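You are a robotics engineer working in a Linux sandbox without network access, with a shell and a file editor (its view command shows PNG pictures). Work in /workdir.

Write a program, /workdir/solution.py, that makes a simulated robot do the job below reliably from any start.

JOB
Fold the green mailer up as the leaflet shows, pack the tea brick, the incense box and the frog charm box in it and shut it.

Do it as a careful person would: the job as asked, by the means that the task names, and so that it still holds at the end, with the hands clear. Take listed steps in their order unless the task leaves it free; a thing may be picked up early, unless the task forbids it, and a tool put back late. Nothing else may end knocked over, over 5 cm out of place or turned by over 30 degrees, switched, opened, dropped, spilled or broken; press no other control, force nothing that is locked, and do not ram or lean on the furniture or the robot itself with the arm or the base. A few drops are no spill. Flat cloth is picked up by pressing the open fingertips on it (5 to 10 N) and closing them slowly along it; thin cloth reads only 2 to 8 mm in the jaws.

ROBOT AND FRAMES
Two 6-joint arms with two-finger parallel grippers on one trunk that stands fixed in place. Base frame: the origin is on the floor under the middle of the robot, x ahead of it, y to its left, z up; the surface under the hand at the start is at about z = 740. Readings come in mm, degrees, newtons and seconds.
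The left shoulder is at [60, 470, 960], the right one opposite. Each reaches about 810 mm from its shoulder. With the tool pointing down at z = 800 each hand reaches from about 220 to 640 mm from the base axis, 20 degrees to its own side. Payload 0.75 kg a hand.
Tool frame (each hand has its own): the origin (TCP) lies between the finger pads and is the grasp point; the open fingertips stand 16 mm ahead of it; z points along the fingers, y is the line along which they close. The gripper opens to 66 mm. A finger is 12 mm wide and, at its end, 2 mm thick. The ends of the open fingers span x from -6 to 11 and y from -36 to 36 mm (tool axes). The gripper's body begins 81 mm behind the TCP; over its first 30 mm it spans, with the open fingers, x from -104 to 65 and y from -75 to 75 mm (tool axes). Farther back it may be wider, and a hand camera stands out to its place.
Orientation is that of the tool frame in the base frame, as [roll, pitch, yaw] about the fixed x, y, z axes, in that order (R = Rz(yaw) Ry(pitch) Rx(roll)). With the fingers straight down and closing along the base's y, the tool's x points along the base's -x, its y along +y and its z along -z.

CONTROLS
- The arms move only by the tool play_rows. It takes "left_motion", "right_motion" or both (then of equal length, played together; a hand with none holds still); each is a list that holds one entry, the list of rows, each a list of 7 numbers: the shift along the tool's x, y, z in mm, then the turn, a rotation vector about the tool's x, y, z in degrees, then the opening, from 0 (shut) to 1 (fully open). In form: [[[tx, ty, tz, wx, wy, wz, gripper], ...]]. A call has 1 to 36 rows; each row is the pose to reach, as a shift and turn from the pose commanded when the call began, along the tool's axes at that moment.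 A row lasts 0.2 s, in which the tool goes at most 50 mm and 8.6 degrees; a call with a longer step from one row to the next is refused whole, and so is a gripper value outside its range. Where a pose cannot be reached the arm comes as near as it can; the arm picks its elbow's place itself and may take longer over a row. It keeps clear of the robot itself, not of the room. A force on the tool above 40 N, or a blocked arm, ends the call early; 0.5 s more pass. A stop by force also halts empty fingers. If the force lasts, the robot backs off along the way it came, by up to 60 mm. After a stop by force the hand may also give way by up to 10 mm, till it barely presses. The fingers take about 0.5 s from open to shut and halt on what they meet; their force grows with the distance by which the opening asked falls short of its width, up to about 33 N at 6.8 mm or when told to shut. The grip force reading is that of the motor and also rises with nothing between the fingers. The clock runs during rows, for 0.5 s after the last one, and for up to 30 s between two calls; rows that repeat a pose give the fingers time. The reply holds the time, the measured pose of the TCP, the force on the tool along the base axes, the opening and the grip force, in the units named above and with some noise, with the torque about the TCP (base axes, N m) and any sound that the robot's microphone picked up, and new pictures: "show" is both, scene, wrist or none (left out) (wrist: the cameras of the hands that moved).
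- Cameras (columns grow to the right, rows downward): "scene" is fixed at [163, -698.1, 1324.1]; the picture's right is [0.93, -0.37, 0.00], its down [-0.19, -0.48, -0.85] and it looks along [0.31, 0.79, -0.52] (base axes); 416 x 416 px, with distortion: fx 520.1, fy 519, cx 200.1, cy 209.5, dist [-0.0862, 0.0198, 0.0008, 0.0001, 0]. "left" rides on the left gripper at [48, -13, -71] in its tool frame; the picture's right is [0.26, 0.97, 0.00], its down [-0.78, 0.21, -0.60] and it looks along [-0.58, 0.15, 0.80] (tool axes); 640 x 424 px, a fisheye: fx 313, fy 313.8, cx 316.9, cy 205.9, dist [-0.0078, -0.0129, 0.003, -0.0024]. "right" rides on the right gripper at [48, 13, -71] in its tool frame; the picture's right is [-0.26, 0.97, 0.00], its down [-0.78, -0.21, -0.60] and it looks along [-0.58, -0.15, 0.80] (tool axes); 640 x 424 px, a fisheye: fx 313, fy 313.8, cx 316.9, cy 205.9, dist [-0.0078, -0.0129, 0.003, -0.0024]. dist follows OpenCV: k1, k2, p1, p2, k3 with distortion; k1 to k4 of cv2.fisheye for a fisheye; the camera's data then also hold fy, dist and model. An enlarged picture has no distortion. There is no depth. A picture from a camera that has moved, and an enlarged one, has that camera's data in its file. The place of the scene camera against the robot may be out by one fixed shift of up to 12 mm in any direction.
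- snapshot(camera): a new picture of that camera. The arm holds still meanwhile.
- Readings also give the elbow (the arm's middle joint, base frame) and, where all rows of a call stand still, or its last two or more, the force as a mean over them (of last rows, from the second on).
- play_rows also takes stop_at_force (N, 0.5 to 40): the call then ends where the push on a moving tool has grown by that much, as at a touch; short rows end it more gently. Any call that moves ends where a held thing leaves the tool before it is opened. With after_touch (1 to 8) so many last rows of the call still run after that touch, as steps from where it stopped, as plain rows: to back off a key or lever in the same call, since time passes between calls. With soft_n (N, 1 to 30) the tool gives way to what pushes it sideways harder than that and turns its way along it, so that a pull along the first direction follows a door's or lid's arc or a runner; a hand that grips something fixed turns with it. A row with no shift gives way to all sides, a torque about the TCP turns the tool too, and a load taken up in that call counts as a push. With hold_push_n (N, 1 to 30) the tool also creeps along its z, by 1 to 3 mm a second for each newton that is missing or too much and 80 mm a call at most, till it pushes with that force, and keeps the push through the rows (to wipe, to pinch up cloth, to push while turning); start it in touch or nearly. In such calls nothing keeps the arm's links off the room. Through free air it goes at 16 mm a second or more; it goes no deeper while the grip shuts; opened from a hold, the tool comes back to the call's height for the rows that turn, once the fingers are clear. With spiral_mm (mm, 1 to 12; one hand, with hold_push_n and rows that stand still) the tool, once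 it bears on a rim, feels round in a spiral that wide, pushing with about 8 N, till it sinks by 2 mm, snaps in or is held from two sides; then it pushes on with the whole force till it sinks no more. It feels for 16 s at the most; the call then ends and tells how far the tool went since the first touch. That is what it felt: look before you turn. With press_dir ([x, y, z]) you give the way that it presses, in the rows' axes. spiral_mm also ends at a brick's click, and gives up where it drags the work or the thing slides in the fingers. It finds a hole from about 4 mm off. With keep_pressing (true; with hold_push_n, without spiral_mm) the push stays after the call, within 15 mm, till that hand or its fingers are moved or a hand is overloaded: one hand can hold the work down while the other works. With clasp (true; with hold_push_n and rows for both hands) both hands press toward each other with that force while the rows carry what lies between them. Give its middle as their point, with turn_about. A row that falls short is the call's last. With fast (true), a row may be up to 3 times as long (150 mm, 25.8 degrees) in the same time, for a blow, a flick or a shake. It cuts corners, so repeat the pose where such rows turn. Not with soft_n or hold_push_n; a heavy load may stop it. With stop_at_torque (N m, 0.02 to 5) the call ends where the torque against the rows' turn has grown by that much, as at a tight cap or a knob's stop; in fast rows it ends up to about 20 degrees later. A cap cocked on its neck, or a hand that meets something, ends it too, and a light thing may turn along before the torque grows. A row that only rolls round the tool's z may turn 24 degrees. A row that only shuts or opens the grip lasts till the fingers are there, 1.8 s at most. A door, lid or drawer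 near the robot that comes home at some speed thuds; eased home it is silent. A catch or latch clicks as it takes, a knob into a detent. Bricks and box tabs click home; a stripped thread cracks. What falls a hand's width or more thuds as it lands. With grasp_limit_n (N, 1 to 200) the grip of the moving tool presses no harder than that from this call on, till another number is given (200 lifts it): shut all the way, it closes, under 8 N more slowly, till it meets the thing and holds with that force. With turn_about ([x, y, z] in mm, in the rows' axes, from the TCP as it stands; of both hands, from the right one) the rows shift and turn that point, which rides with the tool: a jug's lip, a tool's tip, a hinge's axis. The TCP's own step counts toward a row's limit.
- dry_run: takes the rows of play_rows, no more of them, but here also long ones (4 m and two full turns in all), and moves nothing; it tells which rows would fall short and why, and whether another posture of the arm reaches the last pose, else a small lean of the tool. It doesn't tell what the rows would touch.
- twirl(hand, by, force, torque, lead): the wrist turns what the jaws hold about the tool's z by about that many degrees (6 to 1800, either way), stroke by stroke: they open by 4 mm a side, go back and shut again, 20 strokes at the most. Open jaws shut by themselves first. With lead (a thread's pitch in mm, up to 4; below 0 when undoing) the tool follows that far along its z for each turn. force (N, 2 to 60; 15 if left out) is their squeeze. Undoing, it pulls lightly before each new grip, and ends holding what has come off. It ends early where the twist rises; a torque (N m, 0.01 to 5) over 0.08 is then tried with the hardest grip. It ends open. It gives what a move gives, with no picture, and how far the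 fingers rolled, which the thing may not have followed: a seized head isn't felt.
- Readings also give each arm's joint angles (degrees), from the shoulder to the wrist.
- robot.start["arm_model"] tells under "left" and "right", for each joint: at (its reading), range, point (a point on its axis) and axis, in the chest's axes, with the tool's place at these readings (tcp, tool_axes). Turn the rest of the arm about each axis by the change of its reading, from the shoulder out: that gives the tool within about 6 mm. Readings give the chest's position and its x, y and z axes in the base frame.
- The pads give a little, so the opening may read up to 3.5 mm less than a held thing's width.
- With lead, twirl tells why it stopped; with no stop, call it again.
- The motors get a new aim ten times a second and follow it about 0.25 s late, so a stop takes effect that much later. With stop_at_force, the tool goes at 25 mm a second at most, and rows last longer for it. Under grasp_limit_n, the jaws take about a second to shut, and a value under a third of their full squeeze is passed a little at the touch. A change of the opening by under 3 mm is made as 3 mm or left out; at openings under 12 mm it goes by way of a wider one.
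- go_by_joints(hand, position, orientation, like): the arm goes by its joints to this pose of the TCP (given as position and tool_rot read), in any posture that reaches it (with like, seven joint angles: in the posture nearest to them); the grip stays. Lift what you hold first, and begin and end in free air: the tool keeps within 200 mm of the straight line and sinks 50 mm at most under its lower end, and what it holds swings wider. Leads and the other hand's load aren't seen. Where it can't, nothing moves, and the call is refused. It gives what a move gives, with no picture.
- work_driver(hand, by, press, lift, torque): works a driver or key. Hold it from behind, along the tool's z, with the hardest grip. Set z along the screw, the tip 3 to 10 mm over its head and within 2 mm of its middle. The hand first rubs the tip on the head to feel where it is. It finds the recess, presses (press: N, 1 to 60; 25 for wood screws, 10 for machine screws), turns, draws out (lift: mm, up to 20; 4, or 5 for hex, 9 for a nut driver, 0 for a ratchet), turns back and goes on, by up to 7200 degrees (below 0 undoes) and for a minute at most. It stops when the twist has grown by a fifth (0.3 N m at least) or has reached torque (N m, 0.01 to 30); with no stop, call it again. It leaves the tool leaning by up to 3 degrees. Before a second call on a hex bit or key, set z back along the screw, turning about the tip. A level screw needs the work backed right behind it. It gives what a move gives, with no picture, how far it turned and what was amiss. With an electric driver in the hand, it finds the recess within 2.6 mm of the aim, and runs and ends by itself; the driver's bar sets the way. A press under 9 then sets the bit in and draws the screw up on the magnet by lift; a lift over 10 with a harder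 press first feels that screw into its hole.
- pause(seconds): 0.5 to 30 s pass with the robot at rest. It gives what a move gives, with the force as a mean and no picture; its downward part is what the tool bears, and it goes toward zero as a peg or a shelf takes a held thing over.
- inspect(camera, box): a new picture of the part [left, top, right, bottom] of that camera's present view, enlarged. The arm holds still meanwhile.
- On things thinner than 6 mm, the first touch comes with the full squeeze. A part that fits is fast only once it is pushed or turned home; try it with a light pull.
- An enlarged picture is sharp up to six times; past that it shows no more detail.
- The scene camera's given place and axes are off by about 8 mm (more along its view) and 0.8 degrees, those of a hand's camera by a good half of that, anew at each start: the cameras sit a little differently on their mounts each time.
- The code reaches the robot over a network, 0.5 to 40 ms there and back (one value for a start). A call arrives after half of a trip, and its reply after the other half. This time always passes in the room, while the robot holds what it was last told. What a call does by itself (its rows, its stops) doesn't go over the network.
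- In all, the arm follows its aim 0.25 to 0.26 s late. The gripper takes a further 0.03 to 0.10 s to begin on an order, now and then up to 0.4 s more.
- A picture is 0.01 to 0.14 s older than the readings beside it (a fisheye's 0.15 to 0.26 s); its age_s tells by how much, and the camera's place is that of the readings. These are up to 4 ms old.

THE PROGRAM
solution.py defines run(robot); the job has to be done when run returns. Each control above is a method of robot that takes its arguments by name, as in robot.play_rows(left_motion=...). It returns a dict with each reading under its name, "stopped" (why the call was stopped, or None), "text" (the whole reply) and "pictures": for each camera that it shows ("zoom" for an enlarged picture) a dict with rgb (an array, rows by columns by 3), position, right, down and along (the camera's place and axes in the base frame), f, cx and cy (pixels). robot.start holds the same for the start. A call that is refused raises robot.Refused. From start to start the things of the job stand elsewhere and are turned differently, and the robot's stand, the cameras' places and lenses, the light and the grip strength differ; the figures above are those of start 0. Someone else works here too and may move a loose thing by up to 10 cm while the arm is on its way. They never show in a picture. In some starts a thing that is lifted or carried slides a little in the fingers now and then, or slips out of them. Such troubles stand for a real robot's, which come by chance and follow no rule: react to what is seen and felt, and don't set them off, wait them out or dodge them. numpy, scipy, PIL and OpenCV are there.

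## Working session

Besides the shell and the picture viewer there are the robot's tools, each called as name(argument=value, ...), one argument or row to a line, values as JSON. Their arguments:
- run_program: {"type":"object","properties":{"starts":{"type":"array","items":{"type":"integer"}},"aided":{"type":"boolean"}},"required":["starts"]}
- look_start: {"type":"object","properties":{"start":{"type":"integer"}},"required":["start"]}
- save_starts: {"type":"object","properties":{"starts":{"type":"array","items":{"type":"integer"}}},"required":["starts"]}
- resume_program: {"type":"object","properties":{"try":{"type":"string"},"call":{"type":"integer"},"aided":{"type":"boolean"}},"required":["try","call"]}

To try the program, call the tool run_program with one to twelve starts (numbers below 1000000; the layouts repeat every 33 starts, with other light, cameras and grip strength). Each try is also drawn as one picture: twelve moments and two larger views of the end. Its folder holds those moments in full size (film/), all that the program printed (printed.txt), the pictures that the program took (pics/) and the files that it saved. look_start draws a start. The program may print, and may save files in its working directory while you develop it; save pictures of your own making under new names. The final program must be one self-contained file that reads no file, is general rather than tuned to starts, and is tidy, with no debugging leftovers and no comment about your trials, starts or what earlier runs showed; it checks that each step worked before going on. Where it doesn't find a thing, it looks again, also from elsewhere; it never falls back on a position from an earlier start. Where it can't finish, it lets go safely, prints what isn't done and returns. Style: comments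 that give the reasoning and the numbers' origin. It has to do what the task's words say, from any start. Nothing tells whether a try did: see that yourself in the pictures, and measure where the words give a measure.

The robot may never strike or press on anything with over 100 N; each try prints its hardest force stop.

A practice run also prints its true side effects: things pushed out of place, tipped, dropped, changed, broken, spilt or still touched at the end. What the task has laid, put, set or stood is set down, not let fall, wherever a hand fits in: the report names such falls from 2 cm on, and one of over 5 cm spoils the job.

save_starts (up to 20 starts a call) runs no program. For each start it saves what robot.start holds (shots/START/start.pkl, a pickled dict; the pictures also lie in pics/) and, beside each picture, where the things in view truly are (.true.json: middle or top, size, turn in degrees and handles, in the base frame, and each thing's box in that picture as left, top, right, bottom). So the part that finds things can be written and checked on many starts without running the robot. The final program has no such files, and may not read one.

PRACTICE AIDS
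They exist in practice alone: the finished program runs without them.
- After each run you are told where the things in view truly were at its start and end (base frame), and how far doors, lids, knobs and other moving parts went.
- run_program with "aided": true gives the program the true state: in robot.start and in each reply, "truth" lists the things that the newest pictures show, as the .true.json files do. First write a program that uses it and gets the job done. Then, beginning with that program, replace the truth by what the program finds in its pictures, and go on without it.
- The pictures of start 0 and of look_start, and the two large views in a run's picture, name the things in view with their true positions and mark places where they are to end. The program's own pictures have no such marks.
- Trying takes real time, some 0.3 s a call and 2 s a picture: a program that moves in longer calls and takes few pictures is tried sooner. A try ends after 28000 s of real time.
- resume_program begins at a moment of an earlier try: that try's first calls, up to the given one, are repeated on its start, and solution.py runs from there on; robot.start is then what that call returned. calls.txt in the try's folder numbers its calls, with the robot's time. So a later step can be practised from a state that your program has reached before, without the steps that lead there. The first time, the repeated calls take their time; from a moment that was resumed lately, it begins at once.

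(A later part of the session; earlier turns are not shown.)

resume_program(
  try="088_start25",
  call=382,
  aided=true,
)

```text
start 25: the program ran to its end; ended at 1187 s after 71 calls; force stops 0; side effects: post box front is still touched; picture: runs/098_start25/film.png
truly, at the start (base frame, mm): green mailer middle [298.0, 32.0, 741.0], turned -69.0 degrees; tea brick middle [406.0, 322.0, 748.0], turned -40.0 degrees; green mailer inside top [302.0, 33.0, 743.0], turned -69.0 degrees; incense box middle [542.0, -233.0, 748.0], turned 124.0 degrees; frog charm box middle [325.0, -260.0, 748.0], turned 68.0 degrees; green mailer right wall top middle [355.0, -116.0, 741.0], turned to -0.0 degrees (shut 90.0, open 0.0); green mailer right inner wall middle [368.0, -150.0, 741.0], turned to -0.0 degrees (shut 90.0, open 0.0); green mailer right outer wall middle [342.0, -82.0, 741.0], turned to -0.0 degrees (shut 90.0, open 0.0); green mailer right front ear middle [260.0, -98.0, 741.0], turned to -0.0 degrees (shut 90.0, open 0.0); green mailer right back ear middle [414.0, -38.0, 741.0], turned to 0.0 degrees (shut 90.0, open 0.0); green mailer left outer wall middle [254.0, 145.0, 741.0], turned to -0.0 degrees (shut 90.0, open 0.0); green mailer left front ear middle [182.0, 102.0, 741.0], turned to -0.0 degrees (shut 90.0, open 0.0); green mailer front wall middle [220.0, 1.0, 741.0], turned to 0.0 degrees (shut 90.0, open 0.0); green mailer left wall top middle [240.0, 180.0, 741.0], turned to -0.0 degrees (shut 90.0, open 0.0); green mailer left back ear middle [336.0, 161.0, 741.0], turned to 0.0 degrees (shut 90.0, open 0.0); green mailer back wall middle [376.0, 62.0, 741.0], turned to -0.0 degrees (shut 90.0, open 0.0)
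truly, at the end (base frame, mm): green mailer middle [392.0, -1.0, 742.0], turned -91.0 degrees; tea brick middle [287.0, 328.0, 748.0], turned -90.0 degrees; incense box middle [542.0, -233.0, 748.0], turned 124.0 degrees; frog charm box middle [481.0, -310.0, 748.0], turned -1.0 degrees; green mailer front wall middle [342.0, 0.0, 775.0], turned to 91.2 degrees (shut 90.0, open 0.0); green mailer right front ear middle [362.0, -84.0, 773.0], turned to 93.1 degrees (shut 90.0, open 0.0); green mailer right back ear middle [421.0, -87.0, 775.0], turned to 89.7 degrees (shut 90.0, open 0.0); green mailer right outer wall middle [389.0, -123.0, 742.0], turned to 0.3 degrees (shut 90.0, open 0.0); green mailer back wall middle [445.0, -3.0, 775.0], turned to 85.2 degrees (shut 90.0, open 0.0); green mailer lid middle [451.0, -3.0, 857.0], turned to 0.9 degrees (shut 90.0, open 0.0); green mailer left front ear middle [366.0, 85.0, 773.0], turned to 89.0 degrees (shut 90.0, open 0.0); green mailer right lid wing middle [448.0, -104.0, 857.0], turned to 1.4 degrees (shut 90.0, open 0.0); green mailer right wall top middle [388.0, -160.0, 742.0], turned to -0.2 degrees (shut 90.0, open 0.0); green mailer left back ear middle [425.0, 84.0, 775.0], turned to 88.2 degrees (shut 90.0, open 0.0); green mailer left inner wall middle [394.0, 102.0, 818.0], turned to 65.0 degrees (shut 90.0, open 0.0); green mailer left outer wall middle [394.0, 108.0, 768.0], turned to 51.1 degrees (shut 90.0, open 0.0)
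truly, parts that move: green mailer right wall top turns from 90 (shut) to 0 (open) degrees: -0 at the start, -0.2 to -0 on the way, -0.2 at the end; green mailer right inner wall turns from 90 (shut) to 0 (open) degrees: -0 at the start, -0 to 0.1 on the way, 0.1 at the end; green mailer right outer wall turns from 90 (shut) to 0 (open) degrees: -0 at the start, -0 to 0.5 on the way, 0.3 at the end; green mailer right front ear turns from 90 (shut) to 0 (open) degrees: -0 at the start, -0 to 93.2 on the way, 93.1 at the end; green mailer right back ear turns from 90 (shut) to 0 (open) degrees: 0 at the start, 0 to 89.8 on the way, 89.7 at the end; green mailer left outer wall turns from 90 (shut) to 0 (open) degrees: -0 at the start, -0 to 91.3 on the way, 51.1 at the end; green mailer left front ear turns from 90 (shut) to 0 (open) degrees: -0 at the start, -0 to 121.7 on the way, 89 at the end; green mailer front wall turns from 90 (shut) to 0 (open) degrees: 0 at the start, 0 to 92.2 on the way, 91.2 at the end
END 453 1187.2
```

```bash
cd /workdir; d=$(ls -d runs/* | tail -1); grep -v 'choose\|press \[' $d/trace.txt | sed 's/| oF[^|]*|/|/' | cut -c1-150
```

```text
384 # roll 1 stage 0 0 m 400 1 -0 front=69 back=84 lid=1 tuck=5 FE+=92 BE+=91 S+=32 FE-=93 BE-=90 W-=1
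395    front held at -44 207 223 miss 0.2 -0.8 -0.1 F 1 -0 -1 gap 63.8 | m 391.7 -1.2 -1.8 0.0 front=92 back=82 T+=1 I+=31
400    stood at -18 100 59 miss 0.4 0.2 2.0 F -2 4 1 gap 0.0 | m 391.6 -1.2 -1.7 0.0 S+=88
402    cracked at -19 95 64 miss -1.1 -3.9 0.6 F -2 20 5 gap 0.0 | m 391.6 -1.2 -1.7 0.0 FE+=122 BE+=98 S+=91 T+=46
404    eased at -17 134 60 miss 1.1 -1.6 3.2 F -0 -0 -1 gap 0.0 | m 391.6 -1.2 -1.7 0.0 FE+=92 BE+=91 S+=66 T+=28 I+=42
406    ironed at -19 150 42 miss -1.3 0.0 -0.7 F -0 15 18 gap 0.0 | m 391.6 -1.4 -1.7 0.0 BE+=84 S+=44 T+=103 I+=11
408    eased at -18 174 107 miss -0.2 -0.5 1.0 F -1 2 -1 gap 0.0 | m 391.6 -1.4 -1.7 0.0 BE+=87 S+=46 T+=55 I+=26
411    rolled at -11 136 67 miss -0.7 -0.3 -0.1 F 1 -1 -0 gap 33.1 | m 391.6 -1.4 -1.7 0.0 S+=49 I+=28
413    rolled at -10 122 69 miss -0.1 -0.2 -0.4 F -0 0 1 gap 36.0 | m 391.6 -1.4 -1.7 0.0 S+=59 T+=60 I+=30
415    rolled at -10 106 68 miss -0.2 -0.5 -0.5 F -1 1 1 gap 36.0 | m 391.6 -1.4 -1.7 0.0 S+=69 T+=67 I+=33
417    rolled at -9 95 65 miss 0.1 1.3 1.8 F -1 2 2 gap 38.9 | m 391.6 -1.4 -1.7 0.0 T+=71 I+=36
419    rolled at -7 83 61 miss 1.8 0.7 5.3 F -3 3 4 gap 35.1 | m 392.4 -2.2 -2.2 0.0 BE+=94 S+=78 T+=58 I+=55
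420 ! ['stopped in row 4 (left hand): the held thing left the tool; the commanded pose is now the measured one']
424    rolled at -7 76 59 miss 1.8 -2.6 10.9 F -1 1 8 gap 28.4 | m 392.4 -2.2 -2.2 0.0 back=85 BE+=113 S+=88 T+=30 I+=90
426    rolled at -7 76 59 miss 1.7 -4.0 13.3 F -5 2 6 gap 26.7 | m 392.4 -2.2 -2.2 0.0 BE+=112 S+=89 T+=23 I+=100
428    rolled at -5 74 53 miss 2.0 -3.8 15.4 F -2 3 4 gap 28.7 | m 392.6 -2.2 -2.2 0.0 back=86 FE+=101 BE+=104 S+=90 T+=27 I+=107
430    rolled at -4 73 27 miss -0.3 -1.3 1.4 F 1 -2 -0 gap 33.9 | m 392.6 -2.2 -2.2 0.0 back=86 FE+=89 BE+=89 S+=88 T+=54 I+=100
432    rolled at -2 76 18 miss 0.3 -0.4 0.9 F 1 -2 1 gap 37.1 | m 392.6 -2.2 -2.2 0.0 T+=57 I+=103
434    rolled at -1 78 16 miss 0.6 -2.9 2.0 F 3 -4 -0 gap 23.8 | m 392.6 -2.2 -2.2 0.0 S+=89 T+=61 I+=107
436    rolled at -2 83 13 miss 0.5 -1.8 0.6 F 3 -4 -1 gap 15.1 | m 392.6 -2.8 -2.2 0.0 T+=64 I+=113
438    over at -2 83 13 miss 0.4 -1.7 0.5 F 4 -4 -1 gap 15.1 | m 392.6 -2.8 -2.2 0.0 
441    down at -4 83 10 miss -1.6 -1.5 -3.9 F 5 -7 12 gap 8.7 | m 392.2 -2.0 -2.0 0.0 T+=66 I+=114
444    down at -5 84 10 miss -2.8 -0.9 -4.5 F 2 -4 19 gap 8.4 | m 391.8 -1.4 -1.3 0.0 T+=68 I+=112
453 # rolled 1 stage 0 0 m 397 1 -1 BE+=88 S+=51 T+=31 I+=65
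```

```bash
cd /workdir/src; python3 - <<'E'
s=open('g_fold.py').read()
a=s.index("    def on_inner_wall("); b=s.index("    def on_top_fold(")
s=s[:a]+'''    def over_side(self, y, z, lean, clear, force):
        """The inner finger's tip at (y, z), and the outer one `clear` of the upright side wall, or as wide as it goes."""
        axes = turn(-6 * Y) @ upright(180 + max(lean, 0), 0, lean)  # turned, or the wrist would meet its stop
        across, jaws = vec(0, SIDE + CARD / 2 + clear - y, 68 - z), axes[:, 1] * np.sign(axes[1, 1])
        gap = max(across @ jaws, across[1] / jaws[1])
        return finger_at(vec(-6 - gap * jaws[0] / 2 - 4 * (gap > 66), y, z), axes, Y, np.clip(gap / 66, 0, 1), -force * Y)

'''.replace("vec(-6 - gap * jaws[0] / 2 - 4 * (gap > 66), y, z)","vec(-2 - lean / 3 - min(gap, 66) * jaws[0] / 2, y, z)")+s[b:]
a=s.index("    def roll_stroke("); b=s.index("    def roll_side(")
s=s[:a]+'''    def roll_stroke(self):
        """The open hand sweeps in above the ears till its outer finger has the side wall upright; only then can the inner
        wall pass the ears. The inner finger takes it round, low down, or the tab would jam on the floor."""
        sweep = through(self.over_side, (148, 77, 26, 150, 0), (90, 77, 26, 90, 0), (60, 77, 31, 30, 0), (42, 77, 31, 3, 2), (42, 77, 31, -1.5, 6))
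        arc = [(81.5 - 2.5 * sin(a) - reach * cos(a), 69 + 2.5 * cos(a) - reach * sin(a), lean, -1.5, force) for a, reach, lean, force in
               ((0, 41, 28, 6), (20, 44, 18, 6), (40, 48, 8, 6), (60, 55, 0, 5), (75, 59, -5, 3), (88, 59, -5, 0))]
        return [sweep[0].moved(60 * UP), *sweep], through(self.over_side, *arc)

'''+s[b:]
s=s.replace("""        self.go(arm, *over[:2])
        self.go(arm, *over[2:], speed=6)
        self.peek('rolled')
""","""        self.go(arm, *over[:2])
        for k in range(2, len(over), 8):
            self.go(arm, *over[k:k + 8], speed=6)
            self.peek('rolled')
        for k in range(0, len(down), 4):
            self.go(arm, *down[k:k + 4], speed=4)
            self.peek('rolled')
        down = down[-1:]
""")
open('g_fold.py','w').write(s)
E
./mk.sh t3.py; V=2 python3 dry.py t3.py | grep -B1 -E 'rolled|layout|TROUB' | grep -v '^#'| cut -c1-150; for m in 396,0,6 396,0,-6 410,12,5 382,-12,-5; do M=$m V=0 python3 dry.py t3.py; done;  ST="088_start25@382 088_start19@377 088_start5@471 088_start21@536" ./mk.sh t3.py 2>/dev/null
```

```text
      ease/deck/hand/table/leaf/low y left [ 28  94  50 104 192   0]
      ease/deck/hand/table/leaf/low y left [  27   94   50   97  191 -125]
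      ease/deck/hand/table/leaf/low y left [  27   95   50   92  189 -121]
      ease/deck/hand/table/leaf/low y left [ 27  96  50  92 189 -93]
      ease/deck/hand/table/leaf/low y left [ 28  85  50  94 185 -96]
      ease/deck/hand/table/leaf/low y left [ 39  84  50 106 176 -99]
      ease/deck/hand/table/leaf/low y left [  39   85   37   91  163 -107]
      ease/deck/hand/table/leaf/low y left [  39   87   39   88  162 -107]
--
      ease/deck/hand/table/leaf/low y left [ 43  87  50 138 192   0] right [ 16  93  50  68 176   0]
layout 22 ok cpu 1 sim 142 calls 48
layout 22 ok cpu 1 sim 142 calls 48
layout 22 ok cpu 1 sim 142 calls 48
layout 22 ok cpu 1 sim 142 calls 48
layout 22 ok cpu 1 sim 142 calls 48
```

resume_program(
  try="088_start25",
  call=382,
  aided=true,
)

```text
start 25: the program ran to its end; ended at 1227 s after 81 calls; force stops 0; side effects: none; picture: runs/099_start25/film.png
truly, at the start (base frame, mm): green mailer middle [298.0, 32.0, 741.0], turned -69.0 degrees; tea brick middle [406.0, 322.0, 748.0], turned -40.0 degrees; green mailer inside top [302.0, 33.0, 743.0], turned -69.0 degrees; incense box middle [542.0, -233.0, 748.0], turned 124.0 degrees; frog charm box middle [325.0, -260.0, 748.0], turned 68.0 degrees; green mailer right wall top middle [355.0, -116.0, 741.0], turned to -0.0 degrees (shut 90.0, open 0.0); green mailer right inner wall middle [368.0, -150.0, 741.0], turned to -0.0 degrees (shut 90.0, open 0.0); green mailer right outer wall middle [342.0, -82.0, 741.0], turned to -0.0 degrees (shut 90.0, open 0.0); green mailer right front ear middle [260.0, -98.0, 741.0], turned to -0.0 degrees (shut 90.0, open 0.0); green mailer right back ear middle [414.0, -38.0, 741.0], turned to 0.0 degrees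 (shut 90.0, open 0.0); green mailer left outer wall middle [254.0, 145.0, 741.0], turned to -0.0 degrees (shut 90.0, open 0.0); green mailer left front ear middle [182.0, 102.0, 741.0], turned to -0.0 degrees (shut 90.0, open 0.0); green mailer front wall middle [220.0, 1.0, 741.0], turned to 0.0 degrees (shut 90.0, open 0.0); green mailer left wall top middle [240.0, 180.0, 741.0], turned to -0.0 degrees (shut 90.0, open 0.0); green mailer left back ear middle [336.0, 161.0, 741.0], turned to 0.0 degrees (shut 90.0, open 0.0); green mailer back wall middle [376.0, 62.0, 741.0], turned to -0.0 degrees (shut 90.0, open 0.0)
truly, at the end (base frame, mm): green mailer middle [395.0, -3.0, 741.0], turned -92.0 degrees; tea brick middle [287.0, 328.0, 748.0], turned -90.0 degrees; green mailer inside top [399.0, -3.0, 743.0], turned -92.0 degrees; incense box middle [542.0, -233.0, 748.0], turned 124.0 degrees; frog charm box middle [481.0, -310.0, 748.0], turned -1.0 degrees; green mailer right lid wing middle [443.0, -106.0, 857.0], turned to 1.4 degrees (shut 90.0, open 0.0); green mailer left lid wing middle [451.0, 97.0, 857.0], turned to 0.1 degrees (shut 90.0, open 0.0); green mailer left wall top middle [398.0, 82.0, 808.0], turned to 92.5 degrees (shut 90.0, open 0.0); green mailer tuck flap middle [446.0, -5.0, 936.0], turned to 5.4 degrees (shut 90.0, open 0.0); green mailer right inner wall middle [388.0, -197.0, 742.0], turned to 0.1 degrees (shut 90.0, open 0.0); green mailer left outer wall middle [398.0, 86.0, 775.0], turned to 89.6 degrees (shut 90.0, open 0.0); green mailer left front ear middle [370.0, 83.0, 773.0], turned to 89.4 degrees (shut 90.0, open 0.0); green mailer left inner wall middle [398.0, 79.0, 776.0], turned to 86.9 degrees (shut 90.0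, open 0.0); green mailer right wall top middle [389.0, -162.0, 742.0], turned to -0.2 degrees (shut 90.0, open 0.0); green mailer right front ear middle [364.0, -85.0, 773.0], turned to 93.1 degrees (shut 90.0, open 0.0); green mailer right back ear middle [421.0, -89.0, 774.0], turned to 89.7 degrees (shut 90.0, open 0.0)
truly, parts that move: green mailer right wall top turns from 90 (shut) to 0 (open) degrees: -0 at the start, -0.2 to -0 on the way, -0.2 at the end; green mailer right inner wall turns from 90 (shut) to 0 (open) degrees: -0 at the start, -0 to 0.1 on the way, 0.1 at the end; green mailer right outer wall turns from 90 (shut) to 0 (open) degrees: -0 at the start, -0 to 0.5 on the way, 0.3 at the end; green mailer right front ear turns from 90 (shut) to 0 (open) degrees: -0 at the start, -0 to 93.2 on the way, 93.1 at the end; green mailer right back ear turns from 90 (shut) to 0 (open) degrees: 0 at the start, 0 to 89.8 on the way, 89.7 at the end; green mailer left outer wall turns from 90 (shut) to 0 (open) degrees: -0 at the start, -0 to 91.2 on the way, 89.6 at the end; green mailer left front ear turns from 90 (shut) to 0 (open) degrees: -0 at the start, -0 to 121.5 on the way, 89.4 at the end; green mailer front wall turns from 90 (shut) to 0 (open) degrees: 0 at the start, 0 to 92.6 on the way, 91 at the end
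END 463 1227.4
```

```bash
cd /workdir; d=$(ls -d runs/* | tail -1); grep -v 'choose\|press \[' $d/trace.txt | sed 's/| oF[^|]*|/|/' | cut -c1-150 | tail -n +6
```

```text
406    ironed at -19 150 42 miss -1.5 0.4 -1.3 F -0 15 17 gap 0.0 | m 391.4 -1.4 -1.7 0.0 BE+=84 S+=44 T+=104 I+=11
408    eased at -18 175 107 miss -0.2 -0.1 1.0 F -1 2 -1 gap 0.0 | m 391.4 -1.4 -1.7 0.0 front=93 BE+=87 S+=46 T+=56 I+=26
411    rolled at -10 129 63 miss 0.5 0.5 0.7 F 0 -0 1 gap 66.1 | m 391.4 -1.4 -1.7 0.0 S+=57 T+=62 I+=32
413    rolled at -11 97 61 miss 0.8 -0.2 -0.1 F 1 -1 -1 gap 66.1 | m 391.4 -1.4 -1.7 0.0 S+=70 T+=68 I+=34
415    rolled at -14 70 61 miss -2.1 -0.0 0.3 F -2 3 -0 gap 66.1 | m 391.4 -1.4 -1.7 0.0 BE+=89 S+=86 T+=59 I+=33
417    rolled at -12 66 64 miss 0.5 0.9 2.5 F 1 9 -2 gap 64.4 | m 392.4 -2.0 -2.2 0.0 FE+=94 BE+=91 S+=90 T+=56 I+=31
419    rolled at -7 61 59 miss 1.5 -2.4 11.9 F -5 12 3 gap 55.4 | m 396.8 -7.0 -5.5 0.0 FE+=101 BE+=93 T+=61 I+=37
420 ! ['stopped in row 7 (left hand): the held thing left the tool; the commanded pose is now the measured one']
424    rolled at -0 63 47 miss 3.3 -3.9 15.1 F -3 10 5 gap 41.2 | m 398.4 -8.0 -6.0 0.0 front=91 FE+=92 BE+=91 T+=65 I+=63
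425 ! ['stopped in row 9 (left hand): the held thing left the tool; the commanded pose is now the measured one']
429    rolled at 2 70 29 miss 2.3 -8.1 15.1 F -2 4 4 gap 28.1 | m 398.6 -7.8 -5.4 0.0 T+=69 I+=90
431    rolled at 1 78 21 miss 1.0 -7.5 10.1 F 0 -3 2 gap 15.7 | m 398.2 -7.0 -4.8 0.0 FE+=90 BE+=89 S+=90 T+=71 I+=104
433    over at 1 78 21 miss 0.9 -7.4 10.0 F 1 -2 2 gap 15.7 | m 398.0 -7.0 -4.6 0.0 
435 ! ['heard: click']
436    down at -6 81 8 miss -4.5 -3.6 -6.1 F 3 -7 10 gap 9.0 | m 396.0 -4.6 -2.7 0.0 back=88 T+=81 I+=99
449    12 at 1 82 73 miss 1.2 -0.9 3.3 F 1 -2 9 gap 0.0 | m 394.9 -2.9 -2.0 0.0 I+=98
451    21 at 1 82 72 miss 1.1 -1.0 2.1 F 2 -2 16 gap 0.0 | m 394.9 -2.9 -2.0 0.0 T+=92 I+=87
463 # rolled 1 stage 0 0 m 400 -1 -2 
```

```bash
cd /workdir/src; python3 - <<'E'
s=open('g_fold.py').read()
s=s.replace("((0, 41, 28, 6), (20, 44, 18, 6), (40, 48, 8, 6), (60, 55, 0, 5), (75, 59, -5, 3), (88, 59, -5, 0))]",
"((-6, 39, 31, 5), (10, 41, 14, 5), (26, 44, -3, 3), (45, 50, -5, 2), (75, 59, -5, 1), (88, 59, -5, 0))]")
s=s.replace("(42, 77, 31, -1.5, 6))","(42, 77, 31, -1.5, 5))")
a=s.index("        (rise, iron), (over, down), holder"); b=s.index("        clamp = Pose((-2, 85, 14)")
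s=s[:a]+'''        (rise, iron), (sweep, arc), holder = self.crease_stroke(), self.roll_stroke(), self.aim(self.other)
        self.approach(arm, rise + iron + sweep + arc)
        self.go(arm, *rise, speed=10)
        for part, tag in ((iron, 'ironed'), (sweep, 'stood'), (arc[:9], 'rolled'), (arc[9:], 'over')):
            rows = self.track(arm, part, 15)
            back = [(self.other.goal, 0, self.frame @ holder.push - .75 * push * (1, 1, 0)) for _, _, push in rows]
            self.play({arm: rows, self.other: back})
            self.peek(tag)
'''+s[b:]
s=s.replace("self.go(arm, down[-1].moved(grip=0), down[-1].moved(grip=0), clamp, clamp)","self.go(arm, arc[-1].moved(grip=0), arc[-1].moved(grip=0), clamp, clamp)")
open('g_fold.py','w').write(s)
s=open('z_dev.py').read()
s=s.replace("abs(v-seen.get(k,0))>.9}","abs(v-seen.get(k,0))>1.5}")
open('z_dev.py','w').write(s)
E
cat > t3.py <<'E'
def trial(b):
    if not b.T:
        b.mailer=b.mailer.changed({'front':70,'back':85,'lid':0,'tuck':15,**{(w+' ear',s):90 for w in('front','back') for s in(1,-1)},('side',1):33,('top',1):2,('inner',1):31}); b.station=SQUARE_PLACE
        if b.mailer.yaw==Dry(22).mailer.yaw: b.mailer=Mailer(*SQUARE_PLACE,b.mailer.folds)
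    b.stirred=True; b.locate(); b.report_stage('roll',0,0); b.roll_side(); b.locate(); b.report_stage('rolled',0,0)
E
./mk.sh t3.py; for m in 396,0,0 396,0,6 396,0,-6 410,12,5 382,-12,-5; do M=$m V=0 python3 dry.py t3.py; done
```

```text
layout 22 ok cpu 1 sim 133 calls 40
layout 22 ok cpu 1 sim 133 calls 40
layout 22 ok cpu 1 sim 133 calls 40
layout 22 ok cpu 1 sim 133 calls 40
layout 22 ok cpu 1 sim 133 calls 40
```

```bash
cd /workdir/src; wc -l *.py; cat t3.py
```

```text
    73 a_math.py
   165 b_arm.py
   139 c_card.py
   174 d_see.py
    50 dry.py
   293 e_move.py
    33 f_job.py
   457 g_fold.py
    84 h_shut.py
   185 i_pack.py
   159 j_plan.py
    26 k_look.py
     6 t1.py
     5 t2.py
     5 t3.py
    92 z_dev.py
  1946 total
def trial(b):
    if not b.T:
        b.mailer=b.mailer.changed({'front':70,'back':85,'lid':0,'tuck':15,**{(w+' ear',s):90 for w in('front','back') for s in(1,-1)},('side',1):33,('top',1):2,('inner',1):31}); b.station=SQUARE_PLACE
        if b.mailer.yaw==Dry(22).mailer.yaw: b.mailer=Mailer(*SQUARE_PLACE,b.mailer.folds)
    b.stirred=True; b.locate(); b.report_stage('roll',0,0); b.roll_side(); b.locate(); b.report_stage('rolled',0,0)
```

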